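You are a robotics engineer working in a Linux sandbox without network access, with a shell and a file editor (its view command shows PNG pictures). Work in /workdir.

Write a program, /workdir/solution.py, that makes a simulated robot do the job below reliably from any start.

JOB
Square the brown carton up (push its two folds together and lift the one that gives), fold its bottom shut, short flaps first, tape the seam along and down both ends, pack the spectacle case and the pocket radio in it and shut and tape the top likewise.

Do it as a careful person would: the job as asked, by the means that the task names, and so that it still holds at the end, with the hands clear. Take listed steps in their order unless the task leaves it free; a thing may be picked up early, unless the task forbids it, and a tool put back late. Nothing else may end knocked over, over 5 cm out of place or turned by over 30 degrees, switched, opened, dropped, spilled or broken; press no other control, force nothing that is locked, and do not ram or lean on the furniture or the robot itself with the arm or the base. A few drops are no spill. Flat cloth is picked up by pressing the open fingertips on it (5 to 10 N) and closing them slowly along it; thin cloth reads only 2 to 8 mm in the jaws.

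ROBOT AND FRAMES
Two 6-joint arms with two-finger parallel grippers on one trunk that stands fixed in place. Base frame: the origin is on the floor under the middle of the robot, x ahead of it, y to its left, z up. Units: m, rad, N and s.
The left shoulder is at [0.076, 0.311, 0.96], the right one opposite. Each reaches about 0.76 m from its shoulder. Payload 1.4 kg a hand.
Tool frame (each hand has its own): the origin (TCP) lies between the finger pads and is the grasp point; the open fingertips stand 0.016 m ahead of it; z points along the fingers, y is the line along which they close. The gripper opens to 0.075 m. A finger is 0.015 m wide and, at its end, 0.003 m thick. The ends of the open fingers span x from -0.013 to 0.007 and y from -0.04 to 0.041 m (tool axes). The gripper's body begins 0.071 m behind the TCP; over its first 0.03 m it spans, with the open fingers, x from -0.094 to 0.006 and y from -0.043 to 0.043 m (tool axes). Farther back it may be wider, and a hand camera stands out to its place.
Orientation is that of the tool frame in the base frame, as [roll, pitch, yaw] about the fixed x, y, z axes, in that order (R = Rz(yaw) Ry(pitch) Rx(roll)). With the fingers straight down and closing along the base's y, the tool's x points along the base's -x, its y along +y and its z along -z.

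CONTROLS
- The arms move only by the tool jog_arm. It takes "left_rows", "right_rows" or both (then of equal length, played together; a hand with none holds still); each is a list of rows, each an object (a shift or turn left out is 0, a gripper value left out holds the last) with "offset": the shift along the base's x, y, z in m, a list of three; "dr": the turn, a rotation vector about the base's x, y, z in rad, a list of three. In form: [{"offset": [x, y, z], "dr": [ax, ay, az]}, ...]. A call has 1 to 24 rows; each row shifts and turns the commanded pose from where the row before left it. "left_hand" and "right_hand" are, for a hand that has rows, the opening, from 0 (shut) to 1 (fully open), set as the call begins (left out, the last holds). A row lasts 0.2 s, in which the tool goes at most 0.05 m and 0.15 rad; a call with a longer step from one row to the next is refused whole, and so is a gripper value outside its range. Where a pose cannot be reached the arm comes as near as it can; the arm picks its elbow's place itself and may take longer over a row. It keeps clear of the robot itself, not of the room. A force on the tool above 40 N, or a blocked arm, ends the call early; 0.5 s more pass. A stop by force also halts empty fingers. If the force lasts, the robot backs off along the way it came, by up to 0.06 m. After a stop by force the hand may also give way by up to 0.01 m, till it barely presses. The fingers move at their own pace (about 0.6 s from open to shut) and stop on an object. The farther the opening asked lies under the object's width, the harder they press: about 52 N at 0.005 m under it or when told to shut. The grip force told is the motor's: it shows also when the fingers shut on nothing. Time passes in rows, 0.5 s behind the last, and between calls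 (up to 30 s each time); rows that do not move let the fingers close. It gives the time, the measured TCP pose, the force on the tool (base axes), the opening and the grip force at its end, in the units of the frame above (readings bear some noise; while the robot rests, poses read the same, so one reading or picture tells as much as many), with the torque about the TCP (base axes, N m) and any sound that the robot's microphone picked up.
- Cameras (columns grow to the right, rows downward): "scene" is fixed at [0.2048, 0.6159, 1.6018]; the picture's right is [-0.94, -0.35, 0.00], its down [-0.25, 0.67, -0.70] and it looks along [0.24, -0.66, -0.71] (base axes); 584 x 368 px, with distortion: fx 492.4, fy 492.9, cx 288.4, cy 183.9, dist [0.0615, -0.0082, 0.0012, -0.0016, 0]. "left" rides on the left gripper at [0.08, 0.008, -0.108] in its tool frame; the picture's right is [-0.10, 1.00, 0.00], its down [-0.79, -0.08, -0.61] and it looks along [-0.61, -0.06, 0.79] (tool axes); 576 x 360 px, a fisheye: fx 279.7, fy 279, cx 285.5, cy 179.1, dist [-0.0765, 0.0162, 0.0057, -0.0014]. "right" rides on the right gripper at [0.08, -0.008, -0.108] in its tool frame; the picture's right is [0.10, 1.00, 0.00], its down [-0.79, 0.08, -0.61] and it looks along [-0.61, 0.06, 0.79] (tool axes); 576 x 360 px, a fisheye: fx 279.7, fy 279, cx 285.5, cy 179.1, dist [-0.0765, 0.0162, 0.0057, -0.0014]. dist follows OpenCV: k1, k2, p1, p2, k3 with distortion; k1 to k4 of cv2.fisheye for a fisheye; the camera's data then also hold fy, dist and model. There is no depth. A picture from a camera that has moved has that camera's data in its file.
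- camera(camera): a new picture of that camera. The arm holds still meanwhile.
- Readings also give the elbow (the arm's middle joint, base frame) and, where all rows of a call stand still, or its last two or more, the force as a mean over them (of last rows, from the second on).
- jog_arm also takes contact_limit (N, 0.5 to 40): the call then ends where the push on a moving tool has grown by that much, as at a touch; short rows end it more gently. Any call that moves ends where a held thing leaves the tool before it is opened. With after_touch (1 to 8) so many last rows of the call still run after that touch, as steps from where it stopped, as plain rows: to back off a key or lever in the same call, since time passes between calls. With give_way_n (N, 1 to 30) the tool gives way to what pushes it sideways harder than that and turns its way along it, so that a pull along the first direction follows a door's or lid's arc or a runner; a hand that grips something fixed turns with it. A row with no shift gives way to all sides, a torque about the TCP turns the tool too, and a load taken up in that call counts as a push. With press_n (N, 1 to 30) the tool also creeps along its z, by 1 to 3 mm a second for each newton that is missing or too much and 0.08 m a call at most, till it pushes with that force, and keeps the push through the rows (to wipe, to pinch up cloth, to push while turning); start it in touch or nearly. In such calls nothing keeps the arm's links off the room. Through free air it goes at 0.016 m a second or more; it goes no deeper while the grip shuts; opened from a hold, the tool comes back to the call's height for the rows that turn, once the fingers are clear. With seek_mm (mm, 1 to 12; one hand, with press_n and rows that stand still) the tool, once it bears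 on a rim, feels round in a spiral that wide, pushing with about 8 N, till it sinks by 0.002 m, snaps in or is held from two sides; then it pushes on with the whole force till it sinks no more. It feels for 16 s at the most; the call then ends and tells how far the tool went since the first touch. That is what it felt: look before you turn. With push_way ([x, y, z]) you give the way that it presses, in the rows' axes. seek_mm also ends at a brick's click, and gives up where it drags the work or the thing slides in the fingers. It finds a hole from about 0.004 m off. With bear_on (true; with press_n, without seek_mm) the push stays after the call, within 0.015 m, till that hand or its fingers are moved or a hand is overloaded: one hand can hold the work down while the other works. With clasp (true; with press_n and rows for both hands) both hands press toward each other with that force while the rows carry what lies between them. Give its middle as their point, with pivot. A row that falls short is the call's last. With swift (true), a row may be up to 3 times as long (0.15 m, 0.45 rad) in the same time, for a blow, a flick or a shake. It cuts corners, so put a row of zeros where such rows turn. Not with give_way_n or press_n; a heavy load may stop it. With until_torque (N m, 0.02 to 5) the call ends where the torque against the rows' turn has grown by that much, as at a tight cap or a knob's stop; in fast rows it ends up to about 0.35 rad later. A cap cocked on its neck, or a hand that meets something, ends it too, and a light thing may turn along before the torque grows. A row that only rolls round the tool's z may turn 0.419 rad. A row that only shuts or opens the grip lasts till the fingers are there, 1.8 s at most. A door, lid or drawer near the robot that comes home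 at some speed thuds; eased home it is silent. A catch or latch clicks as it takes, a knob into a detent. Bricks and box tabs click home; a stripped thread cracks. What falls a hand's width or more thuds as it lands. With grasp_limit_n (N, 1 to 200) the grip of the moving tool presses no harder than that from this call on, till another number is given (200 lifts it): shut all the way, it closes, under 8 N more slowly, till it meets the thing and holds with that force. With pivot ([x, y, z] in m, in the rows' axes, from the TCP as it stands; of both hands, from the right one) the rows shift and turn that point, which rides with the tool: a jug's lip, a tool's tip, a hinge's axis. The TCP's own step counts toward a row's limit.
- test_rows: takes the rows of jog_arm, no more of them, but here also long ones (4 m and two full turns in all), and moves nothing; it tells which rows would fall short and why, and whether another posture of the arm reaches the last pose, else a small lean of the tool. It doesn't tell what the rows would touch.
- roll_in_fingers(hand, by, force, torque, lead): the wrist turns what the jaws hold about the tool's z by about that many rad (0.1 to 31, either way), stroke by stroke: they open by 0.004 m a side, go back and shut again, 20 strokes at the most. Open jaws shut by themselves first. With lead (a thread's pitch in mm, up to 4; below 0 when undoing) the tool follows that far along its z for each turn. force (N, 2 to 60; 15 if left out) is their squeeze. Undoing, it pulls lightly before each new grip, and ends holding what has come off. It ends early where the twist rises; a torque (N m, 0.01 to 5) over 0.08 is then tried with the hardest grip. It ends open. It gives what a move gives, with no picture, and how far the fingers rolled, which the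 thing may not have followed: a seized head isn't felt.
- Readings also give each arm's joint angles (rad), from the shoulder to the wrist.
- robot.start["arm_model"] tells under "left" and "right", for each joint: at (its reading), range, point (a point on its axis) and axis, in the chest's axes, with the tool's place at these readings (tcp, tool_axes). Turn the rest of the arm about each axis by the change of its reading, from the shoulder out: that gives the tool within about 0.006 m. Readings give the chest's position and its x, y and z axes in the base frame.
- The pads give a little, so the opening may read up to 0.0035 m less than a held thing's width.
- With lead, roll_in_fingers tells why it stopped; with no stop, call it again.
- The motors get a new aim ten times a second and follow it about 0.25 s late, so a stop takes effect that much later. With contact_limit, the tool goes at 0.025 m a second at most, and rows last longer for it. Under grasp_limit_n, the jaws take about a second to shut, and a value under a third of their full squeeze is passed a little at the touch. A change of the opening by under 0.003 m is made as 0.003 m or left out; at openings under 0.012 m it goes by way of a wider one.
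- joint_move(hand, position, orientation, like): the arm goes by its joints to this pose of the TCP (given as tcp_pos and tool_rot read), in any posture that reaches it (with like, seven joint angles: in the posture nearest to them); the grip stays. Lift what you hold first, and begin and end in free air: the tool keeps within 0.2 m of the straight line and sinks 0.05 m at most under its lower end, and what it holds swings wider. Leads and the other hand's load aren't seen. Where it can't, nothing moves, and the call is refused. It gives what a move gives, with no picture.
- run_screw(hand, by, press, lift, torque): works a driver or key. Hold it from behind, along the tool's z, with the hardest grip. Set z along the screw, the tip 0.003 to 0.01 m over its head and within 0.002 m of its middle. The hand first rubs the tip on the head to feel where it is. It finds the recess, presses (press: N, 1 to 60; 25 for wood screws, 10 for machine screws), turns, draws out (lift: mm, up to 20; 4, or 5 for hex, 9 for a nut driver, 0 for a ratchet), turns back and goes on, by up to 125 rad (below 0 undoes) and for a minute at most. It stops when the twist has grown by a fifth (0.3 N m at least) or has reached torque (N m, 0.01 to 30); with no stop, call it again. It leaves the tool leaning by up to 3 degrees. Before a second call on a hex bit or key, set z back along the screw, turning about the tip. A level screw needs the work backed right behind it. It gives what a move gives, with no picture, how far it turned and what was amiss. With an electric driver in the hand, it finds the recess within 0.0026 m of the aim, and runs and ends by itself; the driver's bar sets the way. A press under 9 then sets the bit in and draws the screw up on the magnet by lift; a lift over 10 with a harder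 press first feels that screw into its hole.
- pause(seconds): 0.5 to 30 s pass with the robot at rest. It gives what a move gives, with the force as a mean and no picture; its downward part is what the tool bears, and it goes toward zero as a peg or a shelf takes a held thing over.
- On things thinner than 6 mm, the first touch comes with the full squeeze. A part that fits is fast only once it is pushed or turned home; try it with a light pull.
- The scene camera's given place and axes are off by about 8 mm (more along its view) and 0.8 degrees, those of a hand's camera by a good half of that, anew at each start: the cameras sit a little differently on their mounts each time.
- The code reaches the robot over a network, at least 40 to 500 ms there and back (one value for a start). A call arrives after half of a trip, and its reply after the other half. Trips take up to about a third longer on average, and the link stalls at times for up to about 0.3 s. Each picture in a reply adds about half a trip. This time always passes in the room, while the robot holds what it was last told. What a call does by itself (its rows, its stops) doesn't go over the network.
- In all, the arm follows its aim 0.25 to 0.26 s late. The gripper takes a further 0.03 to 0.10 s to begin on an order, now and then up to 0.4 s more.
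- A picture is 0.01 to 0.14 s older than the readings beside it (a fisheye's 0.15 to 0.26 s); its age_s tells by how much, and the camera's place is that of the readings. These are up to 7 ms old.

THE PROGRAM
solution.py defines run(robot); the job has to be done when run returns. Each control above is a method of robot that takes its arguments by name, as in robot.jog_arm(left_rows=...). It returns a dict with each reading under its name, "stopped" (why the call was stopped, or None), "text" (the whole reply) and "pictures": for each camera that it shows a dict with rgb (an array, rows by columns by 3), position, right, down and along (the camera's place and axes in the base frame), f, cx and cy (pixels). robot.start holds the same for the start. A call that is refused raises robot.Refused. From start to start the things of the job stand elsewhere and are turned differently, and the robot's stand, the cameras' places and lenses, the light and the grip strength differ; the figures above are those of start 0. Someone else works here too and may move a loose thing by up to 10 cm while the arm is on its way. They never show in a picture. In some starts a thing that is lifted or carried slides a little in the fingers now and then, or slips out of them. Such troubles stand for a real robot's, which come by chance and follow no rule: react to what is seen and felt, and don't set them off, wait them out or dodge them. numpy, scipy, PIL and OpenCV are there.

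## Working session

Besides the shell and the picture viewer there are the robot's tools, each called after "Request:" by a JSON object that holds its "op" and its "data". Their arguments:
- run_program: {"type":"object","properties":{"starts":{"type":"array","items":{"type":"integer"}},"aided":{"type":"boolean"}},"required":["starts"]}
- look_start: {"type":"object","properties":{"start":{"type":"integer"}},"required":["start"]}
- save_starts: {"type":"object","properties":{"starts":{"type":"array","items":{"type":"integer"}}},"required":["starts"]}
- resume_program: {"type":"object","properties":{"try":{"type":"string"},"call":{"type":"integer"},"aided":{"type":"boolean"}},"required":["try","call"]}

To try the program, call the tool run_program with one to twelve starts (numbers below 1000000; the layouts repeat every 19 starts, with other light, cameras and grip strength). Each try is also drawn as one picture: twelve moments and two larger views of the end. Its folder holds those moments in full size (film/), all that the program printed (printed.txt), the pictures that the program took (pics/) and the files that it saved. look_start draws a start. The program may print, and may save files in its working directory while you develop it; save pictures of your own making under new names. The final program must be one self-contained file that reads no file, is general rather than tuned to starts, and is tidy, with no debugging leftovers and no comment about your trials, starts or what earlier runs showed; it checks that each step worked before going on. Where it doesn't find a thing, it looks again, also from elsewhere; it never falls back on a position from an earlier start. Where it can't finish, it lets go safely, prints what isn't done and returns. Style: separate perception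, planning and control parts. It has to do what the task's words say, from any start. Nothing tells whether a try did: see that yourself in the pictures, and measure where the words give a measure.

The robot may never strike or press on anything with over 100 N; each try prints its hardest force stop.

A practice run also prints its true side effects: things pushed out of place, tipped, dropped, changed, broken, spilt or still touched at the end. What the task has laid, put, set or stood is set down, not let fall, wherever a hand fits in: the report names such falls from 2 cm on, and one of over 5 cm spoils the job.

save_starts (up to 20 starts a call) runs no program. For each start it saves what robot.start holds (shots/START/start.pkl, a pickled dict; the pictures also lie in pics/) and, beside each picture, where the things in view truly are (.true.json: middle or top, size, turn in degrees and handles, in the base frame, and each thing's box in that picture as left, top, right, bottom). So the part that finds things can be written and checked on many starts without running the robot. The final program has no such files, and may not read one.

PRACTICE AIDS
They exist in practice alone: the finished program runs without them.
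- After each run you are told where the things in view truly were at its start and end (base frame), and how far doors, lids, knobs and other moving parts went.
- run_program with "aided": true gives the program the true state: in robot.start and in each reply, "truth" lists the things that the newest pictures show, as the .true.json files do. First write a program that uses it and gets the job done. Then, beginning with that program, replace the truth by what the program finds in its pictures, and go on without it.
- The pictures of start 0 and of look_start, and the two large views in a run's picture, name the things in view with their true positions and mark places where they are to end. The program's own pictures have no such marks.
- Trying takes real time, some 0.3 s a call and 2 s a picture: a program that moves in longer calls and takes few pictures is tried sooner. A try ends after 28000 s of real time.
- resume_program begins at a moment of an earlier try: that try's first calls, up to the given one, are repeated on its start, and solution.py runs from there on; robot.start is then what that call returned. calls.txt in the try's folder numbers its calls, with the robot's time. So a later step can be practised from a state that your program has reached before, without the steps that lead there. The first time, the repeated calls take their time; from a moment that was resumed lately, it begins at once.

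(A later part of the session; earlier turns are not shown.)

```bash
cd /workdir; sed -n 1,330p dev/src/5_*
```

```text
# ======================================================================================================================
# Planning
# ======================================================================================================================
@dataclass(frozen=True, eq=False)
class Aim:
    """The tool's point `at` (in its own frame) is to be at `point`, pushing with `force`."""
    point: np.ndarray
    axes: np.ndarray
    force: np.ndarray = field(default_factory=ZERO.copy)
    at: np.ndarray = field(default_factory=TIP.copy)

    def pose(self):
        return self.point - self.axes @ self.at, self.axes

    def moved(self, shift, force=ZERO):
        return Aim(self.point + shift, self.axes, force, self.at)

    def bearable(self, hand, most):
        """The aim with no more force than a command that leads by `most` gives; a longer lead counts as a block."""
        arm = ARMS[hand]
        q = arm.solve(*self.pose())[0]
        lead = norm(arm.pose(q + arm.lead(q, self.at, self.force))[0] - arm.pose(q)[0])
        return self.moved(ZERO, self.force * most / max(lead, most))


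def poses_of(aims):
    return tuple(map(np.array, zip(*(aim.pose() for aim in aims))))


def room(spheres, boxes, other=None):
    """The free distance round each sphere: to the table, the trunk, the boxes and the other arm's spheres."""
    centres = spheres[..., :3]
    free = np.minimum(centres[..., 2] - TABLE, box_distance(centres, boxes + [TRUNK]))
    if other is not None:
        free = np.minimum(free, sphere_distance(centres, other) - np.minimum(1.5 * spheres[..., 3], 0.025))
    return free - spheres[..., 3]


def route(arm, start, goal, shape, boxes, other):
    """Joint angles to pass through on the way to the goal, or None. Near its ends the way may be as tight as they."""
    levers = np.array([0.45, 0.45, 0.35, 0.2, 0.2, 0.08])
    steps = np.linspace(0, 1, 17)[:, None]
    rng = np.random.default_rng(0)

    def far(a, b):
        return norm((a - b) * levers)

    def free(q):
        return room(arm.spheres(q, shape), boxes, other).min(-1)

    at_start, at_goal = free(start) - 0.002, free(goal) - 0.002

    def clear(q):
        need = np.minimum(0.03, np.minimum(at_start + 0.15 * far(q, start), at_goal + 0.15 * far(q, goal)))
        return (free(q) >= need) & (arm.solve(*arm.pose(q))[1] > 0)

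    def joined(a, b):
        return clear(a[..., None, :] + (b - a)[..., None, :] * steps[1:-1]).all(-1)

    if joined(start, goal):
        return [goal]
    firsts = seconds = np.empty((0, 6))
    for spread in (0.2, 0.35, 0.5, 0.6, 0.8, 0.8):
        vias = start + (goal - start) * rng.random((200, 1)) + spread * rng.normal(size=(200, 6))
        vias = np.clip(vias, arm.LOW + 0.1, arm.HIGH - 0.1)
        vias = vias[clear(vias)]
        out, home = joined(start, vias), joined(goal, vias)
        if (out & home).any():
            vias = vias[out & home]
            return [vias[np.argmin(far(vias, start) + far(vias, goal))], goal]
        firsts, seconds = np.vstack([firsts, vias[out]]), np.vstack([seconds, vias[home]])
        if len(firsts) and len(seconds):
            length = far(firsts, start)[:, None] + far(firsts[:, None], seconds) + far(seconds, goal)
            i, j = np.unravel_index(np.argsort(length, axis=None)[:120], length.shape)
            good = np.flatnonzero(joined(firsts[i], seconds[j]))
            if len(good):
                return [firsts[i[good[0]]], seconds[j[good[0]]], goal]
    return None


def way_out(hand, tcp, axes, shape, boxes, other):
    """The shift that gets a hand clear of what it touches: back along its fingers and up, unless that is barred."""
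    arm, liked = ARMS[hand], unit(0.7 * UP - axes[:, 2])

    def score(ways):
        q, margin = arm.solve(tcp + unit(ways)[:, None] * np.array([[0.015], [0.035], [0.06]]), axes)
        free = np.minimum(room(arm.spheres(q, shape), boxes, other).min(-1), 0.025)
        return free.mean(-1) / 0.01 + np.minimum(10 * margin.min(-1), 1) + unit(ways) @ liked

    return 0.06 * unit(maximise(score, liked, [0.6] * 3, 48, 4)[1])


def viewpoint(hand, target, wanted, boxes, other):
    """An aim from which the hand's camera has the target in the free part of its picture, near the wanted place."""
    arm, place, shape = ARMS[hand], camera_mount(hand)[0], hand_spheres(OPEN)

    def poses(p):
        eye = wanted + p[:, :3]
        sight = unit(target - eye)
        axes = frame(sight, unit(arm.base - target) * [1, 1, 0] - 0.5 * UP) @ about(2, p[:, 3]) @ about(1, 0.3 + p[:, 4])
        return eye - axes @ place, axes

    def score(p):
        q, margin = arm.solve(*poses(p))
        ease = np.minimum(margin / 0.2, room(arm.spheres(q, shape), boxes, other).min(-1) / 0.045)
        return np.minimum(ease, 1) - 2 * norm(p[:, :3]) - 0.05 * np.abs(p[:, 3]) - 6 * p[:, 4] ** 2

    tcp, axes = poses(maximise(score, np.zeros(5), [0.05, 0.05, 0.05, 0.5, 0.06])[1][None])
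    return Aim(tcp[0], axes[0], at=ZERO)


def ease(hand, tcp, axes, scenes, shape, other=None):
    """How easily a hand takes a row of poses, each among its own boxes: 1 is ample, below 0 it cannot."""
    q, margin = ARMS[hand].solve(tcp, axes)
    spheres = ARMS[hand].spheres(q, shape)
    free = np.stack([room(spheres[..., k, :, :], boxes, other) for k, boxes in enumerate(scenes)], -2)
    from_tips = np.r_[norm((shape[:, :3] - TIP) * [1, 0, 1]), np.ones(len(Arm.LINK_RADII))]
    return np.minimum(np.minimum(margin / 0.35, (free / np.minimum(0.25 * from_tips, 0.02)).min(-1)), 1.2)


def overall(eases):
    return eases.min(-1) + 0.1 * eases.mean(-1)


ATTITUDES = np.array([tool(yaw, tilt, roll) for yaw in range(0, 360, 20) for tilt in (10, 28, 46, 64, 80)
                      for roll in range(0, 360, 30)])


def attitude(hand, points, shares, scenes, other=None, tilt=90, spin=ZERO):
    """The easiest axes for a shut hand whose tip goes through the points, as a function of the share of the way.

    On the way the hand turns by about the rotation vector `spin`. Also gives how easy it is.
    """
    points, shape = np.array(points), hand_spheres(0)

    def rate(axes):
        eases = ease(hand, points - axes @ TIP, axes, scenes, shape, other)
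        return overall(eases - 3 * np.maximum(cos(tilt) + axes[..., 2, 2], 0))

    def varied(seed, p, shares):
        turn = (p[..., None, 3:] + spin / 2) * (2 * np.clip(shares, 0, 1)[:, None] - 1)
        return turned(turn) @ turned(p[..., None, :3]) @ seed

    tried = varied(ATTITUDES[:, None], np.zeros(6), shares)
    reached = np.argsort(-ARMS[hand].solve(points - tried @ TIP, tried)[1].min(-1))[:300]
    seeds, scores, best = ATTITUDES[reached], rate(tried[reached]), []
    for _ in range(3):
        seed = seeds[np.argmax(scores)]
        scores[(seeds * seed).sum((1, 2)) > 2.2] = -np.inf
        best.append((*maximise(lambda p: rate(varied(seed, p, shares)) - (0.15 + 0.7 * norm(spin)) * norm(p[:, 3:]),
                               np.zeros(6), [0.2] * 3 + [0.12] * 3), seed))
    score, p, seed = max(best, key=lambda found: found[0])
    note('attitude', hand, score, np.degrees(2 * p[3:] + spin))
    return (lambda share: varied(seed, p, [share])[0]), score


def footing(carton, world):
    """How well a carton is placed: 1 if it is well on the table and clear of the other things, below 0 if it is not."""
    hull = carton.hull()[0]
    inside = carton.x - world.front - (0.06 if carton.lying or carton.shut else np.abs(hull.axes[0]) @ hull.half - 0.025)
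    return min(inside, *(plan_distance(hull, box) for box in world.surroundings() + world.reserved)) / 0.018


class Squaring:
    """The aims that raise the walls of a lying carton. The left fingertips stand on the table, a little way off its left
    fold; the right ones push it up to them and drive its other fold.
    """
    TIP_CORNERS = lattice((-0.013, 0.007), (-0.003, 0.003), 0.016)
    PRISING_ATTITUDES = ((30, 28, 15), (50, 25, 10), (65, 22, 0))

    def __init__(self, carton, prising_attitude=PRISING_ATTITUDES[0]):
        self.carton, self.along, self.prising_attitude = carton, carton.along, np.array(prising_attitude)
        self.left_fold = carton.place + TABLE * UP - (HALF_LENGTH + HALF_WIDTH * cos(carton.corner) + 0.013) * self.along
        for self.left_swing in (10, -8, -18):
            if ARMS['left'].solve(*self.backing(0).pose())[1] > 0.4:
                break
        for self.right_swing in (0, 10, 20, 30):
            if ARMS['right'].solve(*self.ramping(12, 0.042).pose())[1] > 0.25:
                break

    def right_fold(self, corner):
        return self.left_fold + 2 * (HALF_LENGTH + HALF_WIDTH * cos(corner)) * self.along + 2 * HALF_WIDTH * sin(corner) * UP

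    def raised(self, corner):
        """The carton with its left fold where it is and its walls at another angle."""
        place = self.left_fold + (HALF_LENGTH + HALF_WIDTH * cos(corner)) * self.along
        return replace(self.carton.at(place, self.carton.yaw), corner=corner)

    def nudge(self, point, side, swing, tilt, lean, force):
        """The tips' lowest corner is at the point's height and their leading corner over it."""
        axes = tool(self.carton.yaw + 90 - side * swing, tilt) @ about(0, np.radians(side * lean))
        corners = self.TIP_CORNERS @ axes.T
        leading = corners[np.argmax(corners @ (side * self.along + 0.3 * UP))]
        return Aim(point - [leading[0], leading[1], corners[:, 2].min()] + axes @ TIP, axes, force)

    def backing(self, corner, off=0.0, up=0.0, force=ZERO):
        point = self.left_fold - off * self.along + up * UP
        return self.nudge(point, 1, self.left_swing, 5, np.interp(corner, [20, 90], [33, 42]), force)

    def prising(self, corner, off=0.0, up=0.002, force=ZERO):
        """The tips' corner on the right fold, low enough for a push toward the left fold to lift it."""
        share = np.clip((corner - 15) / 30, 0, 1)
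        point = self.right_fold(corner) + off * self.along + (up - 0.005 * min(1, corner / 10)) * UP
        return self.nudge(point, -1, *((1 - share) * self.prising_attitude + share * np.array([0, 32, 42])), force)

    def ramping(self, corner, off=0.0, up=0.0, force=ZERO):
        """The sloping back of the shut fingers under the raised right fold."""
        lean, back = np.interp(corner, [12, 95, 125], [28, 0, -5]), heading(self.carton.yaw - self.right_swing)
        axes = frame(-UP * cos(lean) - back * sin(lean) + (0.3 + self.right_swing / 150) * self.carton.across, back)
        point = self.right_fold(corner) + (off + 0.002) * self.along + (2 * CARD + up) * UP
        return Aim(point, axes, force, np.array([-0.031, 0, -0.001]))

    def ease(self, boxes):
        stations = {'left': [self.backing(0, 0.008), self.backing(90)],
                    'right': [self.prising(0, 0.034), self.prising(14, 0.035), self.ramping(12, 0.04), self.ramping(50),
                              self.ramping(90), self.ramping(135)]}
        worst = np.inf
        for hand, aims in stations.items():
            q, margin = ARMS[hand].solve(*poses_of(aims))
            spheres = ARMS[hand].spheres(q, hand_spheres(0))
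            free = box_distance(spheres[..., :3], boxes + [TRUNK]) - spheres[..., 3]
            worst = min(worst, margin.min() / 0.25, free.min() / 0.015)
        return min(worst, 1) + (self.left_swing - self.right_swing) / 300


def squaring_place(world):
    """The nearest place at which the flat carton can be squared with ease."""
    carton, boxes = world.carton, world.surroundings()
    standing = folding_place(Carton(0, 0, 0, lying=False), world)

    def rate(x, y, yaw):
        there = carton.at((x, y), yaw)
        squaring, way = Squaring(there), norm(there.place - carton.place) + 0.003 * abs(yaw - carton.yaw)
        upending = Upending(squaring.raised(90), standing).ease(np.array([Upending.PINCH]), boxes, 3)[0]
        return min(squaring.ease(boxes), footing(there, world), upending + 0.2) - 0.8 * way

    score, best = maximise(lambda p: np.array([rate(*row) for row in p]), [min(carton.x, 0.48), carton.y, -90],
                           [0.025, 0.03, 8], 40, 6)
    note('squaring place', score, best, rate(carton.x, carton.y, carton.yaw), Squaring(carton.at(best, best[2])).left_swing, Squaring(carton.at(best, best[2])).right_swing)
    return carton if rate(carton.x, carton.y, carton.yaw) > score - 0.3 else carton.at(best, best[2])


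def pinching(centre, axes, wall, angle, slant, side, reach):
    """The TCP and the tool's axes for fingers astride a long flap of a carton with that middle and those axes.

    The fingers slant to the right in the flap's plane; they are `side` along the flap and `reach` from its hinge.
    """
    out = OUTWARD[wall][1]
    flap = about(0, np.radians(out * angle))
    point = np.stack(np.broadcast_arrays(side, out * CARD / 2, reach), -1)
    own = [0, out * HALF_WIDTH, HALF_HEIGHT] + np.einsum('...ij,...j->...i', flap, point)
    return centre + own @ axes.T, axes @ flap @ about(1, np.radians(180 - slant))


class Upending:
    """How the left hand stands a lying carton up: by its upper flap, about its far lower edge, just above the table.

    A pinch is given by the fingers' slant in the flap's plane, their place along the flap and the flap's first bend.
    """
    GAP, REACH, PINCH = 0.044, 0.053, (56, -0.01, 17)

    def __init__(self, carton, target, pinch=None):
        self.carton, self.target, self.pinch = carton, target, pinch

    def pose(self, share):
        """The carton's middle and axes."""
        carton, target = self.carton, self.target
        start, end = carton.place + carton.depth * carton.across, target.place - SIDE * target.across
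        moved = np.interp(share, [0.1, 0.75], [0, 1])
        edge = start + moved * (end - start) + (TABLE + np.interp(share, [0, 0.1, 0.8, 1], [0, 0.018, 0.018, 0])) * UP
        axes = yawed(carton.toward(target, moved).yaw) @ about(0, np.radians(np.interp(share, [0.03, 0.9], [90, 0])))
        return edge + axes @ [0, SIDE, carton.depth], axes

    def tool_pose(self, share, back, pinch):
        """The TCP and the tool's axes for rows of pinches; the bend also makes up for the carton's sag on the way."""
        slant, side, bend = np.moveaxis(np.clip(pinch, (0, -0.05, 0), (75, 0.05, 18)), -1, 0)
        bend = bend * np.interp(share, [0, 0.3], [1, 0]) + np.interp(share, [0, 0.3, 0.85, 1], [0, 6, 8, 0])
        return pinching(*self.pose(share), FAR, -bend, slant, side - back / 2, self.REACH + back)

    def aim(self, share, back=0.0, force=ZERO):
        return Aim(*self.tool_pose(share, back, self.pinch), force, ZERO)

    def astride(self, back):
        """The open fingers on either side of the unbent flap."""
        return Aim(self.tool_pose(0, back, self.pinch * [1, 1, 0.3])[0], self.aim(0).axes, at=ZERO)

    def ease(self, pinches, boxes, count=None):
        """How easy each of the pinches is, over the whole way or its first stations."""
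        stations = ((0, 0.06), (0, 0), (0.3, 0), (0.6, 0), (0.85, 0), (1, 0), (1, 0.06))[:count]
        parts = [part for number, part in enumerate(self.carton.own_parts()) if number not in (3 * FAR, 3 * FAR + 1)]
        scenes = [boxes + placed(parts, *self.pose(share)) for share, _ in stations]
        tcp, axes = (np.stack(part, 1) for part in zip(*(self.tool_pose(*at, pinches) for at in stations)))
        return overall(np.minimum(ease('left', tcp, axes, scenes, hand_spheres(self.GAP)), 1))

    def choose_pinch(self, boxes):
        score, self.pinch = maximise(lambda pinches: self.ease(pinches, boxes) - np.abs(pinches) @ [0, 4, 0.01],
                                     self.PINCH, (10, 0.015, 5), 40, 5)
        note('upending', score, self.pinch * [1, 1000, 1])
        return self


class Creasing:
    """How the left hand bends a long flap in by its left corner. That takes no push, so the carton stays where it is."""
    GAP, DEEPEST, RESTING = 0.036, 62, 32

    def __init__(self, carton, wall, slant=None):
        self.carton, self.wall, self.slant = carton, wall, slant

    def tool_pose(self, angle, back, slant):
        return pinching(self.carton.centre, self.carton.axes, self.wall, angle, slant, -0.092 - back * sin(slant),
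                        0.055 + back * cos(slant))

    def aim(self, angle, back=0.0, force=ZERO):
        return Aim(*self.tool_pose(angle, back, self.slant), force, ZERO)

    def choose_slant(self, boxes, other):
        stations, slants = ((0, 0.06), (0, 0), (30, 0), (self.DEEPEST, 0), (self.RESTING, 0.06)), np.arange(40, 91, 2.0)
        boxes = boxes + [part for number, part in enumerate(self.carton.parts()) if number != 3 * self.wall + 1]
        tcp, axes = (np.stack(part, 1) for part in zip(*(self.tool_pose(*at, slants) for at in stations)))
        scores = overall(ease('left', tcp, axes, [boxes] * len(stations), hand_spheres(CARD), other))
        note('creasing', scores.max(), slants[np.argmax(scores)])
        self.slant = slants[np.argmax(scores)]
        return self


@dataclass(frozen=True, eq=False)
class Grasp:
    """How the tool sits on a kind of thing: the TCP and the tool's axes in the thing's own frame."""
    kind: type
    point: np.ndarray
```

```bash
cd /workdir; sed -n 331,640p dev/src/5_*
```

```text
    axes: np.ndarray

    BACK = 0.1

    @property
    def opening(self):
        return min(self.kind.width + 0.035, OPEN)

    def in_tool(self, points):
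        return (points - self.point) @ self.axes

    def shape(self):
        """Spheres round the hand and the thing, in the tool frame."""
        spheres = self.kind.own_spheres()
        spheres[:, :3] = self.in_tool(spheres[:, :3])
        return np.vstack([hand_spheres(self.kind.width), spheres])

    def held(self, tcp, axes):
        """The thing in a hand with that pose."""
        return Held(self.kind, tcp + axes @ self.in_tool(ZERO), axes @ self.axes.T)

    def on(self, thing, up=0.0, force=ZERO):
        """The aim that holds the thing where it is, or above that."""
        return Aim(thing.centre + up * UP, thing.axes @ self.axes, force, self.in_tool(ZERO))

    def before(self, thing, back=BACK):
        """The aim from which the open fingers go straight to the thing, and from which their camera sees it."""
        aim = self.on(thing)
        return aim.moved(-back * unit(aim.axes[:, 2] - 0.15 * UP))

    def skewed(self, hand, thing, boxes):
        """The grasp, turned as little as will let the hand reach a thing; the closing fingers then turn the thing.

        Also gives how easy that is.
        """
        def axes(skews):
            return turned(np.radians(skews) @ np.eye(3)[[0, 2]]) @ self.axes

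        def rate(skews):
            tcp = poses_of([self.before(thing), self.on(thing), self.on(thing, 0.06)])[0]
            eases = ease(hand, tcp, np.stack([thing.axes @ axes(skews)] * 3, 1), [boxes] * 3, hand_spheres(self.opening))
            return np.minimum(eases.min(-1), 0.55) - norm(skews) / 50

        score, skew = maximise(rate, (0, 0), (10, 10), 40, 5)
        return replace(self, axes=axes(skew)), score


CARRYINGS = [Grasp(Gun, np.array([ahead, 0, 0]), tool(0, tilt)) for ahead, tilt in ((0, 20), (0.012, 31), (0.02, 41))]
TAPING = Grasp(Gun, np.array([0.028, 0, 0.002]), tool(0, 14, 180))


class Seam:
    """The way of the tape over a standing carton, from its right end to its left.

    A station is the roller's place along the carton and above its top, and the dip of the gun's nose.
    """
    WALL, OVER, LOW = END + Gun.ROLLER_RADIUS, Gun.ROLLER_RADIUS, -0.045
    START = [(0.175, -0.01, 80), (0.155, LOW, 80), (WALL, LOW, 80), (WALL, 0.0, 80), (0.07, OVER, 79)]
    MIDDLE = [(0.03, OVER, 52), (-0.02, OVER, 40)]
    FINISH = [(-0.07, OVER, 35), (-0.11, OVER, 30), (-WALL, -0.01, 28), (-WALL, LOW, 28), (-WALL, LOW, 56)]
    HOLDS = np.array([(along, 0.058, swing, tilt, roll) for along in (-0.085, -0.04) for swing in (-50, -43, -36)
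                      for tilt in (50, 56, 62) for roll in (42, 57, 72)])

    def __init__(self, carton, grasp=TAPING):
        self.carton, self.along, self.grasp, self.aside = carton, carton.along, grasp, 0.05 * carton.across + 0.02 * UP
        self.tilt = np.interp(norm((carton.top - ARMS['left'].base) * [1, 1, 0]) + 0.3 * (carton.top[2] - 0.905),
                              [0.58, 0.7], [38, 60])

    def rolling(self, along, up, dip, push=0.0, lift=0.0):
        gun = frame(-self.carton.across, self.along * cos(dip) - UP * sin(dip))
        return Aim(self.carton.top + along * self.along + up * UP, gun @ self.grasp.axes,
                   push * self.along + lift * UP, self.grasp.in_tool(Gun.ROLLER))

    def pressing(self, up=0.0, force=ZERO):
        """The left hand's open fingers on both long flaps."""
        return Aim(self.carton.top - 0.025 * self.along + up * UP, tool(self.carton.yaw, self.tilt), force)

    def swept(self, stations):
        """Spheres round the right arm and the gun at the stations."""
        q = ARMS['right'].solve(*poses_of([self.rolling(*station) for station in stations]))[0]
        return ARMS['right'].spheres(q, self.grasp.shape()).reshape(-1, 4)

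    def ease(self, boxes):
        aims = [self.rolling(*station) for station in self.START + self.MIDDLE + self.FINISH]
        taping = ease('right', *poses_of(aims), [boxes] * len(aims), self.grasp.shape())
        pressing = ease('left', *poses_of([self.pressing(), self.pressing(0.07)]), [boxes] * 2, hand_spheres(0.05),
                        self.swept(self.START[:-1]))
        return min(taping.min(), pressing.min(), self.steadying_ease(boxes)(self.HOLDS).max() + 0.3)

    def steadying_ease(self, boxes):
        """A function that rates rows of holds on the top: the tip's place along and across, its swing, tilt and roll."""
        carton, shape = self.carton, hand_spheres(0)
        stations = ((ZERO, self.swept(self.FINISH)), (self.aside, self.swept(self.START[-1:] + self.MIDDLE)))

        def rate(holds):
            points, axes = self.holds(holds)
            eases = [ease('left', (points + shift - axes @ TIP)[:, None], axes[:, None], [boxes + carton.hull()], shape, other)
                     for shift, other in stations]
            return np.minimum(np.min(eases, 0)[:, 0], 1) - np.abs(holds[:, :2]) @ [1, 2]

        return rate

    def holds(self, holds):
        offsets = np.clip(holds[:, :2], [-0.09, 0], [0.07, 0.062])
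        points = self.carton.top + offsets @ np.array([self.along, self.carton.across]) + 0.002 * UP
        return points, tool(self.carton.yaw + holds[:, 2], holds[:, 3], holds[:, 4])

    def steadying(self, boxes):
        """Where the left fingertips can hold the carton down, near its middle and clear of the tape gun's finish."""
        rate = self.steadying_ease(boxes)
        score, best = maximise(rate, self.HOLDS[np.argmax(rate(self.HOLDS))], [0.02, 0.01, 8, 6, 15], 64, 8)
        points, axes = self.holds(best[None])
        note('steadying', score, best)
        return Aim(points[0], axes[0])


class Stroke(namedtuple('Stroke', 'wall side angle hold', defaults=[0])):
    """A fingertip's push on a flap: how far aside from its middle, and to which angle.

    With `hold`, the flap comes to lie on something at about that angle, and the tip then bears on it that much harder.
    """

    def angle_at(self, carton, bend):
        return min(carton.flaps[self.wall] + bend, self.angle)

    def touch(self, carton, bend, off=0.0):
        """The fingertip's place when the flap is bent by so much, and the flap's normal."""
        angle = self.angle_at(carton, bend)
        reach = np.interp(angle, [0, 50, 140], [0.064, 0.058, 0.042]) if self.wall < NEAR else 0.054
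        point, normal = carton.on_flap(self.wall, angle, reach, self.side)
        return point + off * normal, normal

    def holds(self, carton, bend):
        return self.hold > 0 and carton.flaps[self.wall] + bend > self.angle + 1

    def force(self, carton, bend):
        """The push on the flap; on an upright one it also bears down, which keeps the carton from sliding."""
        angle, normal = self.angle_at(carton, bend), self.touch(carton, bend)[1]
        push = np.interp(angle, [0, 100, 143, 154], [3, 3.5, 5, 7]) if self.wall < NEAR else 5.5
        push *= np.interp(angle - carton.flaps[self.wall], [0, 25], [0.3, 1])
        return -push * (normal + 0.25 * max(cos(angle), 0) * UP) - self.hold * self.holds(carton, bend) * UP


def full_bend(carton, strokes):
    return max(stroke.angle - carton.flaps[stroke.wall] for stroke in strokes.values())


def folding_attitude(hand, carton, strokes, boxes, other=None):
    """A hand's attitude for its stroke. Unless the other hand's spheres are given, it keeps to its half of the carton.

    A hand that is to hold a short flap leaves room for the far flap to be folded.
    """
    stroke, shares, offs = strokes[hand], (0, 0, 0.25, 0.5, 0.75, 1), (0.025, 0.004, 0.004, 0.004, 0.004, 0.004)
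    if other is None:
        axes = yawed(carton.yaw - 45 * (stroke.wall >= NEAR))
        boxes = boxes + [Box(carton.centre - SIDES[hand] * 0.096 * axes[:, 0], axes, np.array([0.1, 0.2, 0.4]))]
    bends = np.multiply(shares, full_bend(carton, {hand: stroke}))
    scenes = [boxes + carton.folded({s.wall: s.angle_at(carton, bend) for s in strokes.values()}).parts() for bend in bends]
    if stroke.hold and stroke.wall < NEAR:
        scenes[-1] += [carton.folded({FAR: angle}).parts()[3 * FAR + 1] for angle in (20, 35, 50, Creasing.DEEPEST)]
    return attitude(hand, [stroke.touch(carton, bend, off)[0] for bend, off in zip(bends, offs)], shares, scenes, other)


def easiest_strokes(carton, choices, boxes, others):
    """The first choice of strokes that is easy enough, else the easiest; and the hands' attitudes for it."""
    best = (-np.inf,)
    for strokes in choices:
        found = {hand: folding_attitude(hand, carton, strokes, boxes, others.get(hand)) for hand in strokes}
        score = min(score for _, score in found.values())
        note('strokes', list(strokes.values()), [score for _, score in found.values()])
        if score > best[0]:
            best = score, strokes, {hand: axes for hand, (axes, _) in found.items()}
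        if score > 0.7:
            break
    return best[1:]


def folding_place(carton, world):
    """Where, and how turned, both hands reach the standing carton's short flaps with ease."""
    def rate(x, y, yaw):
        return min(footing(carton.at((x, y), yaw), world), 1) - np.hypot(3 * (x - 0.42), 2 * (y + 0.13)) - 0.015 * abs(yaw + 80)

    score, best = maximise(lambda p: np.array([rate(*row) for row in p]), [0.44, -0.16, -80], [0.03, 0.05, 4], 48, 6)
    note('folding place', score, best)
    return carton.at(best, best[2])


def taping_place(carton, world):
    """Where, and how turned, the standing carton is best taped."""
    boxes = world.surroundings(Gun.name)
    shut = carton.folded(dict.fromkeys(range(4), 90))

    def rate(x, y, yaw):
        there = shut.at((x, y), yaw)
        placing = min(footing(there, world), (x - world.front - 0.07) / 0.02)
        return min(Seam(there).ease(boxes), placing, 1) - 1.5 * np.hypot(x - 0.44, y + 0.14) - 0.005 * abs(yaw + 47)

    score, best = maximise(lambda p: np.array([rate(*row) for row in p]), [0.46, -0.17, -49], [0.025, 0.04, 5], 32, 5)
    note('taping place', score, best)
    return carton.at(best, best[2])


def tipping_place(carton, world):
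    """Where the standing carton is best tipped away from the robot."""
    def rate(x, y, yaw):
        there = carton.at((x, y), yaw)
        lying = Carton(*(there.place + 0.04 * there.across)[:2], yaw, shut=True)
        edge = x - carton.depth * there.across[0] - END * abs(there.along[0]) - world.front
        placing = min(footing(there, world), footing(lying, world), edge / 0.02 + 2.5, 1)
        return placing - 2 * np.hypot(x - 0.43, y + 0.12) - 0.015 * abs(yaw + 78)

    score, best = maximise(lambda p: np.array([rate(*row) for row in p]), [0.45, -0.15, -78], [0.03, 0.04, 6], 48, 6)
    note('tipping place', score, best)
    return carton.at(best, best[2])


def carrying_for(guns, world):
    """The first grasp that takes the tape gun with ease at each of these places, else the easiest."""
    boxes = world.surroundings(Gun.name)
    return max(CARRYINGS, key=lambda grasp: round(min(grasp.skewed('right', gun, boxes)[1] for gun in guns), 2))


def parking_place(gun, carrying, work, world):
    """Where the tape gun can be laid down from the carrying grasp and taken in the taping grasp, clear of the work."""
    boxes, body = world.surroundings(Gun.name), Gun.own_spheres()[:, :3]

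    def rate(x, y, yaw):
        there = gun.at((x, y), yaw)
        aims = [grasp.on(there, up) for grasp in (carrying, TAPING) for up in (0, 0.09)]
        way = np.array([body @ yawed(on.yaw).T + on.centre for on in (gun.toward(there, t) for t in (0.3, 0.6, 1))])
        clear = min((norm((way[-1] - work.place)[:, :2]).min() - 0.17) / 0.05, box_distance(way, boxes).min() / 0.04,
                    (x - world.front - 0.02) / 0.04)
        eases = ease('right', *poses_of(aims), [boxes] * len(aims), hand_spheres(0.055))
        return min(eases.min(), clear, 1) - norm(there.place - gun.place) - 0.002 * abs(yaw - gun.yaw)

    score, best = maximise(lambda p: np.array([rate(*row) for row in p]), [gun.x - 0.03, -0.58, 55], [0.03, 0.05, 15], 48, 7)
    note('parking place', score, best)
    return gun.at(best, best[2])


def resting_place(home, carrying, world):
    """The place nearest to its own at which the tape gun can be laid down from a grasp."""
    boxes = world.surroundings(Gun.name)

    def rate(x, y, yaw):
        there = home.at((x, y), yaw)
        aims = [carrying.on(there, up) for up in (0, 0.08)]
        away = np.hypot(norm(there.place + 0.075 * there.along - home.place - 0.075 * home.along), 0.0015 * (yaw - home.yaw))
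        return min(ease('right', *poses_of(aims), [boxes] * 2, hand_spheres(0.055)).min(), 0.45) - 6 * away

    score, best = maximise(lambda p: np.array([rate(*row) for row in p]), [home.x, home.y, home.yaw], [0.015, 0.015, 8], 32, 5)
    note('resting place', score, best - [home.x, home.y, home.yaw])
    return home.at(best, best[2])


class Packing:
    """How the left hand stands an item in the carton: toward its right end, clear of the left flap's sweep.

    The item is gripped near that end, so that the hand's camera fits in too, and leans so that the fingers do.
    """
    BERTHS = {Case: (0.028, 0.023, 10, 0.038), Radio: (0.042, -0.032, -10, 0.025)}

    def __init__(self, kind, turn=0, tilt=41):
        self.kind, self.turn = kind, turn
        self.along, self.across, self.lean, ahead = self.BERTHS[kind]
        self.grasp = Grasp(kind, ahead * heading(turn) + (kind.half[2] - 0.013) * UP, tool(turn, tilt))

    def way(self, carton):
        """The item over the flaps, within them, and in its place."""
        stations = ((self.kind.half[0] - 0.093, 0.6, 0.187), (self.along, 0.8, 0.135), (self.along, 1, 2 * CARD + 0.002))
        return [self.kind(*(carton.place + along * carton.along + share * self.across * carton.across)[:2],
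                          carton.yaw + self.turn, TABLE + up, share * self.lean * cos(self.turn))
                for along, share, up in stations]

    def ease(self, stations, boxes):
        aims = [self.grasp.on(item) for item in stations]
        return ease('left', *poses_of(aims), [boxes] * len(aims), hand_spheres(self.kind.width + 0.01)).min()


def packing_for(item, world):
    """The way round, and the hand's tilt, at which the item is most easily taken and stood in the carton."""
    boxes = world.surroundings(item.name)

    def rate(packing):
        return round(min(packing.grasp.skewed('left', item, boxes)[1], packing.ease(packing.way(world.carton), boxes)), 2)

    packings = [Packing(type(item), turn, tilt) for tilt in (39, 44, 49) for turn in (0, 180)]
    note('packing for', [rate(packing) for packing in packings])
    return max(packings, key=rate)


def packing_place(carton, world):
    """Where the open carton is within easy reach of the left hand."""
    boxes = world.surroundings()

    def rate(x, y, yaw):
        there = carton.at((x, y), yaw)
        reach = min(Packing(kind).ease(Packing(kind).way(there), boxes) for kind in Packing.BERTHS)
        return min(reach, footing(there, world), 1) - 1.5 * np.hypot(x - 0.44, y + 0.12) - 0.005 * abs(yaw + 55)

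    score, best = maximise(lambda p: np.array([rate(*row) for row in p]), [0.42, -0.14, -55], [0.04, 0.05, 10], 48, 6)
    note('packing place', score, best)
    return carton.at(best, best[2])
```

```bash
cd /workdir; cat dev/src/6_*  dev/src/8_*
```

```text
# ======================================================================================================================
# Control
# ======================================================================================================================
class Arms:
    """Drives the soft arms. Their commands lead the aims by what the wanted force, the load and friction take."""
    MOST_BIAS, MOST_LEAD = np.array([0.04, 0.04, 0.04, 0.1, 0.1, 0.1]), 0.115

    def __init__(self, robot, calibration):
        self.robot, self.calibration, self.reading = robot, calibration, robot.start
        self.command = {hand: read_pose(self.reading, hand) for hand in HANDS}
        self.aim = {hand: Aim(*self.pose(hand), at=ZERO) for hand in HANDS}
        self.bias = {hand: np.zeros(6) for hand in HANDS}
        self.load = {hand: None for hand in HANDS}
        self.sounds = ''

    def pose(self, hand):
        offsets, shift = self.calibration.offsets(hand)
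        tcp, axes = ARMS[hand].pose(read_joints(self.reading, hand) + offsets)
        return tcp + shift, axes

    def point(self, hand, at=TIP):
        tcp, axes = self.pose(hand)
        return tcp + axes @ at

    def joints(self, hand):
        return ARMS[hand].solve(*self.pose(hand))[0]

    def gap(self, hand):
        return self.reading[hand + '_finger_gap']

    def shape(self, hand, gap=0.0):
        """Spheres round the hand and what it carries, in the tool frame."""
        return self.load[hand].shape() if self.load[hand] else hand_spheres(max(gap, self.gap(hand)))

    def spheres(self, hand):
        return ARMS[hand].spheres(self.joints(hand), self.shape(hand))

    def held(self, hand):
        return self.load[hand].held(*self.pose(hand))

    def call(self, control, **arguments):
        try:
            reply = getattr(self.robot, control)(**arguments)
        except self.robot.Refused as refusal:
            raise Trouble(f'the robot refused a call: {refusal}') from None
        if 'left_tcp_pos' in reply:
            self.reading = reply
        self.sounds += str(reply.get('heard', ''))
        return reply

    def wait(self, seconds):
        self.call('pause', seconds=seconds)

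    def follow(self, paths, step, **options):
        """Takes the commands of the hands through their lists of poses, in rows of at most `step`."""
        rows = {hand: [] for hand in paths}
        last = {hand: self.command[hand] for hand in paths}
        for poses in zip(*paths.values()):
            moves = [(tcp - last[hand][0], turn_between(last[hand][1], axes)) for hand, (tcp, axes) in zip(paths, poses)]
            count = int(max(max(norm(shift) / step, norm(turn) / 0.145) for shift, turn in moves)) + 1
            for hand, (shift, turn) in zip(paths, moves):
                rows[hand] += [{'offset': (shift / count).tolist(), 'dr': (turn / count).tolist()}] * count
            last = dict(zip(paths, poses))
        for first in range(0, max(map(len, rows.values())), 24):
            reply = self.call('jog_arm', **{hand + '_rows': rows[hand][first:first + 24] for hand in rows}, **options)
            if reply['stopped'] or any('out of reach' in key for key in reply):
                for hand in HANDS if reply['stopped'] else paths:
                    self.command[hand] = read_pose(self.reading, hand)
                raise Halted(reply['stopped'] or 'a pose was out of reach')
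        self.command.update(last)

    def lead(self, hand, aim):
        """The command that brings the tool to an aim."""
        arm, load = ARMS[hand], self.load[hand]
        offsets, shift = self.calibration.offsets(hand)
        q = arm.solve(*aim.moved(-shift).pose())[0]
        ahead = self.bias[hand] - offsets + arm.lead(q, aim.at, aim.bearable(hand, self.MOST_LEAD).force)
        if load:
            ahead = ahead + arm.lead(q, load.in_tool(load.kind.MASS_CENTRE), load.kind.WEIGHT * UP)
        return arm.pose(np.clip(q + ahead, arm.LOW + 0.01, arm.HIGH - 0.01))

    def send(self, aims, step=0.02, **options):
        """Moves each hand through its list of aims. Gives how far each is off its last aim."""
        self.aim.update({hand: path[-1] for hand, path in aims.items()})
        self.follow({hand: [self.lead(hand, aim) for aim in path] for hand, path in aims.items()}, step, **options)
        return {hand: self.point(hand, path[-1].at) - path[-1].point for hand, path in aims.items()}

    def learn(self, hand, excused=ZERO):
        """Takes most of the hand's error into its commands, but for the part that is due to what it touches."""
        wanted = ARMS[hand].solve(*self.aim[hand].moved(excused).pose())[0]
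        self.bias[hand] = np.clip(self.bias[hand] + 0.7 * (wanted - self.joints(hand)), -self.MOST_BIAS, self.MOST_BIAS)

    def sweep(self, aims_at, values, step=0.02):
        """Moves the hands through the aims that a function gives them for each of the values."""
        stations = [aims_at(value) for value in values]
        return self.send({hand: [aims[hand] for aims in stations] for hand in stations[0]}, step)

    def track(self, aims_at, values, step=0.02, feel=ZERO):
        """Sweeps and learns; in the direction `feel` the hands' places are left to what they touch."""
        errors = self.sweep(aims_at, values, step)
        for hand, error in errors.items():
            self.learn(hand, feel * (error @ feel))
        return errors

    def reach(self, aims, step=0.02, within=0.003):
        """Goes straight to one aim for each hand, in free air, and trims."""
        for _ in range(3):
            errors = self.track(lambda _: aims, range(2), step)
            if max(norm(error) for error in errors.values()) < within:
                break

    def grip(self, hand, gap, rows=5, **options):
        self.follow({hand: [self.command[hand]] * rows}, 0.01, **{hand + '_hand': gap / OPEN}, **options)

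    def travel(self, hand, aim, boxes, gap=None):
        """Goes to an aim round the boxes and the other arm, slowly where they are near. The fingers go to `gap`."""
        arm, here, shape, other = ARMS[hand], self.joints(hand), self.shape(hand, gap or 0.0), self.spheres(OTHER[hand])
        goal, margin = arm.solve(*aim.pose())
        way = route(arm, here, goal, shape, boxes, other)
        if margin < 0 or way is None:
            raise Trouble(f'the {hand} hand finds no way to {aim.point.round(2)}')
        joints = np.vstack([np.linspace(first, last, 150) for first, last in zip([here, *way], way)])
        tcp, axes = arm.pose(joints)
        moves = np.maximum(norm(np.diff(tcp, axis=0)), 0.3 * norm(turn_between(axes[:-1], axes[1:])))
        free = room(arm.spheres(joints[1:], shape), boxes, other).min(-1)
        rows = np.cumsum(moves / np.clip(0.55 * free, 0.014, 0.037))
        path = [Aim(tcp[k], axes[k], at=ZERO) for k in np.searchsorted(rows, np.arange(1, rows[-1]))]
        self.bias[hand] = np.zeros(6)
        self.send({hand: path + [aim]}, 0.048, **({} if gap is None else {hand + '_hand': gap / OPEN}))


class Roller:
    """Runs the tape gun's roller over a carton by feel. `felt` is how far the carton has proved to be off its place."""

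    def __init__(self, arms, seam):
        self.arms, self.seam, self.felt = arms, seam, ZERO

    def roll(self, *stations, feel=ZERO, step=0.01):
        """Rolls through the stations, feeling for the carton in the direction `feel`. Gives the sounds on the way."""
        def aims_at(station):
            aim = self.seam.rolling(*station)
            return {'right': aim.moved(self.felt, aim.force)}

        self.arms.sounds = ''
        error = self.arms.track(aims_at, stations * (2 if len(stations) == 1 else 1), step, feel)['right']
        self.felt = self.felt + feel * np.clip(error @ feel, -0.008, 0.008)
        note('roll', stations[-1], error @ self.seam.carton.axes, self.felt @ self.seam.carton.axes, self.arms.sounds)
        return self.arms.sounds

    def roll_each(self, stations, **options):
        return ''.join(self.roll(station, **options) for station in stations)


class Eyes:
    """Takes the pictures and keeps the world up to date with them."""

    def __init__(self, arms, world):
        self.arms, self.world, self.calibration, self.tints = arms, world, arms.calibration, {}

    def view(self, name, picture, reading):
        joints = {hand: read_joints(reading, hand) for hand in HANDS}
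        robot = np.vstack([ARMS[hand].spheres(joints[hand], hand_spheres(reading[hand + '_finger_gap'])) for hand in HANDS])
        view = View(name, picture, joints.get(name), robot, self.tints.get(name))
        self.tints[name] = view.tint
        return self.calibration.correct(view)

    def shoot(self, names=HANDS + ('scene',)):
        self.arms.wait(0.5)
        return [self.view(name, self.arms.call('camera', camera=name)['pictures'][name], self.arms.reading)
                for name in names]

    def first_views(self):
        """New views and those from the start; the open fingers in them tell where the hands' cameras sit."""
        start = self.arms.robot.start
        views = self.shoot()
        views += [self.view(name, picture, start) for name, picture in start['pictures'].items()]
        for hand in HANDS:
            self.calibration.mount[hand] = mount_shift(hand, [view for view in views if view.name == hand])
        return [self.calibration.correct(view) for view in views]

    def survey(self, views):
        """Looks for all things anywhere on the table. Tells whether those of the job were found."""
        things = [search(views, Carton(0.48, -0.2, -90, corner=2), (0.2, 0.35, 90))[0],
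                  search(views, Gun(0.48, -0.45, 0), (0.2, 0.45, 180))[0]]
        for view in views:
            if view.name in HANDS:
                align(view, things)
        sightings = self.calibration.fit(views, things, [], (14, 10, 7, 5, 3, 3))
        self.calibration.learn(sightings[0])
        things = [sighting.thing for sighting in sightings]
        views = [self.calibration.correct(view) for view in views]
        radio = search(views, Radio(0.48, 0.15, 0), (0.2, 0.3, 90))[0]
        things += [radio, search(views, Case(radio.x, radio.y, radio.yaw), (0.2, 0.2, 90))[0]]
        sightings = self.calibration.fit(views, things, [])
        self.calibration.learn(sightings[0])
        carton, gun, radio, case = (sighting.thing for sighting in sightings)
        tray = search(views, Tray(*(radio.place + case.place)[:2] / 2, case.yaw), (0.06, 0.06, 30))[0]
        leaflet = search(views, Leaflet(0.7, -0.15, -90), (0.18, 0.3, 40))[0]
        carton = carton.at(carton.place, wrap(carton.yaw + 90, 180) - 90)
        for thing in (carton, gun.at(gun.place, wrap(gun.yaw)), radio, case, tray, leaflet):
            self.world.put(thing)
        self.world.front = front_edge(views)
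        note('survey', [s.agreement for s in sightings], self.world.things, self.world.front)
        return all(sighting.agreement > 0.45 for sighting in sightings)

    def sighting(self, views, guess, screens, spread=None):
        """Fits a thing to the views, after a search within a spread if one is given."""
        views = [self.calibration.correct(view) for view in views]
        guess = search(views, guess, spread)[0] if spread else guess
        return self.calibration.fit(views, [guess], screens, (20, 14, 9, 6, 4, 3))[0]

    def locate(self, name, views):
        """Fits a thing where it should be, else near there, in each state that it may be in. Tells if it was found."""
        guesses, screens = (self.world.things[name], *self.world.otherwise[name]), self.world.obstacles(name)
        screens += [box for hand in HANDS if self.arms.load[hand] for box in self.arms.held(hand).parts()]
        found = []
        for spread in (None, (0.12, 0.12, 35)):
            found += [self.sighting(views, guess, screens, spread) for guess in guesses]
            best = max(found, key=lambda sighting: sighting.agreement * (sighting.doubt < 0.009))
            note('locate', name, found[-len(guesses):])
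            if best.agreement > 0.78:
                break
        if best.agreement < 0.55 or best.doubt >= 0.009:
            return False
        self.calibration.learn(best)
        self.world.put(best.thing)
        return True

    def locate_load(self, hand, views):
        """Finds how a thing sits in the fingers. Tells whether it was seen."""
        reaches = (30, 20, 14, 9, 6, 4, 3)
        held, agreement, _, _ = self.calibration.fit(views, [self.arms.held(hand)], self.world.obstacles(), reaches)[0]
        tcp, axes = self.arms.pose(hand)
        note('load', agreement, (tcp - held.centre) @ held.axes - self.arms.load[hand].point, np.degrees(turn_between(held.axes.T @ axes, self.arms.load[hand].axes)))
        if agreement > 0.5:
            self.arms.load[hand] = Grasp(held.kind, (tcp - held.centre) @ held.axes, held.axes.T @ axes)
        return agreement > 0.5


# ======================================================================================================================
# The job
# ======================================================================================================================
class Job(Worker):
    """The steps of the job, made of the skills. Each step goes on from the state that the things are found in."""
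    TRIES = 4

    def __init__(self, robot):
        super().__init__(robot)
        self.gun_home, self.prisings = None, 0

    def open_up(self):
        """Gets the flat carton's folds apart; each time with the fingertips held in another way."""
        for _ in range(3):
            target = squaring_place(self.world)
            if target.apart(self.world.carton) < 0.01:
                break
            self.drag(target)
            self.check(Carton.name)
        self.prisings += 1
        self.prise(min(19 + self.prisings, 23), Squaring.PRISING_ATTITUDES[(self.prisings - 1) % 3])

    def square_up(self):
        for _ in range(6):
            corner = self.world.carton.corner
            if corner > 86:
                return
            self.open_up() if corner < 6.5 else self.erect(4)
            self.check(Carton.name)
        raise Trouble('the carton does not stay square')

    def stand_up(self, place):
        if self.world.carton.lying:
            self.upend(place(replace(self.world.carton, lying=False), self.world))
            if self.check(Carton.name).lying:
                raise Trouble('the carton does not stand')

    def move_carton(self, place):
        """Slides the carton to the place that a plan gives for it, unless it is there."""
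        target = place(self.world.carton, self.world)
        for within in (0.02, 0.03, 0.03):
            if self.world.carton.apart(target) < within:
                return
            self.shift(target)
            self.check(Carton.name)

    def fold_long_flaps(self):
        """Creases each long flap by itself, then folds both right down together so that they stay half shut."""
        for wall in (FAR, NEAR):
            if self.world.carton.flaps[wall] < 20:
                self.stand_by('right', self.world.carton)
                self.crease(wall)
        if min(self.check(Carton.name).flaps[NEAR:]) < 20:
            raise Trouble('a long flap springs back up')
        self.move_carton(taping_place)
        self.fold({'left': Stroke(FAR, -0.003, 90), 'right': Stroke(NEAR, 0.003, 90)})
        self.arms.wait(4)
        note('peek', 'held')
        self.let_go(*HANDS)
        self.world.put(self.world.carton.folded({NEAR: 50, FAR: 50}), self.world.carton.folded({NEAR: 30, FAR: 30}))
        if min(self.check(Carton.name).flaps[NEAR:]) < 42:
            raise Trouble('the long flaps do not stay folded')

    def fold_bottom(self):
        if max(self.world.carton.flaps[NEAR:]) < 20:
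            self.move_carton(folding_place)
            self.fold(*({'left': Stroke(LEFT, side, 154), 'right': Stroke(RIGHT, side, 154)} for side in (-0.04, 0)))
            self.arms.wait(8)
            note('peek', 'held')
            self.let_go(*HANDS)
            self.world.put(self.world.carton.folded({LEFT: 90, RIGHT: 90}))
        self.fold_long_flaps()

    def fold_top(self):
        if max(self.world.carton.flaps[NEAR:]) < 20:
            self.move_carton(folding_place)
            self.fold(*({'left': Stroke(LEFT, side, 157), 'right': Stroke(RIGHT, -0.033, 106, 6)} for side in (-0.04, 0)))
            self.arms.wait(8)
            note('peek', 'held')
            self.let_go('left')
            self.world.put(self.world.carton.folded({LEFT: 92}))
            self.crease(FAR)
            self.let_go('right')
            self.world.put(self.world.carton.folded({RIGHT: 90}))
        self.fold_long_flaps()

    def park_gun(self):
        """Turns the tape gun on the table so that it can be taken for taping."""
        def plan(gun, carrying):
            if self.gun_home is None:
                self.gun_home, self.world.reserved = gun, gun.hull()
            return parking_place(gun, carrying, self.world.carton, self.world)

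        self.move_gun(plan)

    def return_gun(self):
        self.move_gun(lambda gun, carrying: resting_place(self.gun_home, carrying, self.world), self.gun_home)

    def seal(self):
        if not self.arms.load['right']:
            self.take('right', TAPING, 200, 0.1)
        self.tape()
        self.lay_back('right')
        self.check_tape()

    def turn_over(self):
        if not self.world.carton.lying:
            self.move_carton(tipping_place)
            self.tip_over()
            if not self.check(Carton.name).lying:
                raise Trouble('the carton does not lie on its side')

    def clear_hands(self):
        for hand in HANDS:
            if self.arms.load[hand]:
                self.lay_back(hand)
            self.stand_by(hand, self.world.carton)

    def steps(self):
        return [('finding the things', self.survey),
                ('squaring the carton up', self.square_up),
                ('standing it bottom up', lambda: self.stand_up(folding_place)),
                ('folding the bottom shut', self.fold_bottom),
                ('laying the tape gun ready', self.park_gun),
                ('taping the bottom', self.seal),
                ('turning the carton over', self.turn_over),
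                ('standing it on its bottom', lambda: self.stand_up(packing_place)),
                ('packing the spectacle case', lambda: self.pack(Case.name)),
                ('packing the pocket radio', lambda: self.pack(Radio.name)),
                ('folding the top shut', self.fold_top),
                ('taping the top', self.seal),
                ('putting the tape gun back', self.return_gun),
                ('taking the hands clear', self.clear_hands)]

    def persist(self, step):
        """Does a step; where it goes wrong, frees the hands, looks again and tries anew. Tells whether it got done."""
        for attempt in range(self.TRIES):
            try:
                if attempt:
                    self.recover()
                    if Carton.name in self.world.things:
                        self.check(Carton.name)
                step()
                return True
            except Trouble as trouble:
                note('TROUBLE', trouble)
                print(f'Trouble: {trouble}.')
        return False

    def give_up(self):
        """Lets go safely and leaves the tape gun where it belongs."""
        self.persist(self.recover)
        if self.gun_home is not None:
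            self.persist(self.return_gun)
        if Carton.name in self.world.things:
            self.persist(self.clear_hands)


def run(robot):
    job = Job(robot)
    steps = job.steps()
    for number, (name, step) in enumerate(steps):
        note('STEP', name)
        if not job.persist(step):
            job.give_up()
            print('Not done: ' + '; '.join(name for name, _ in steps[number:]) + '.')
            return
    print('The carton is packed and taped.')
```

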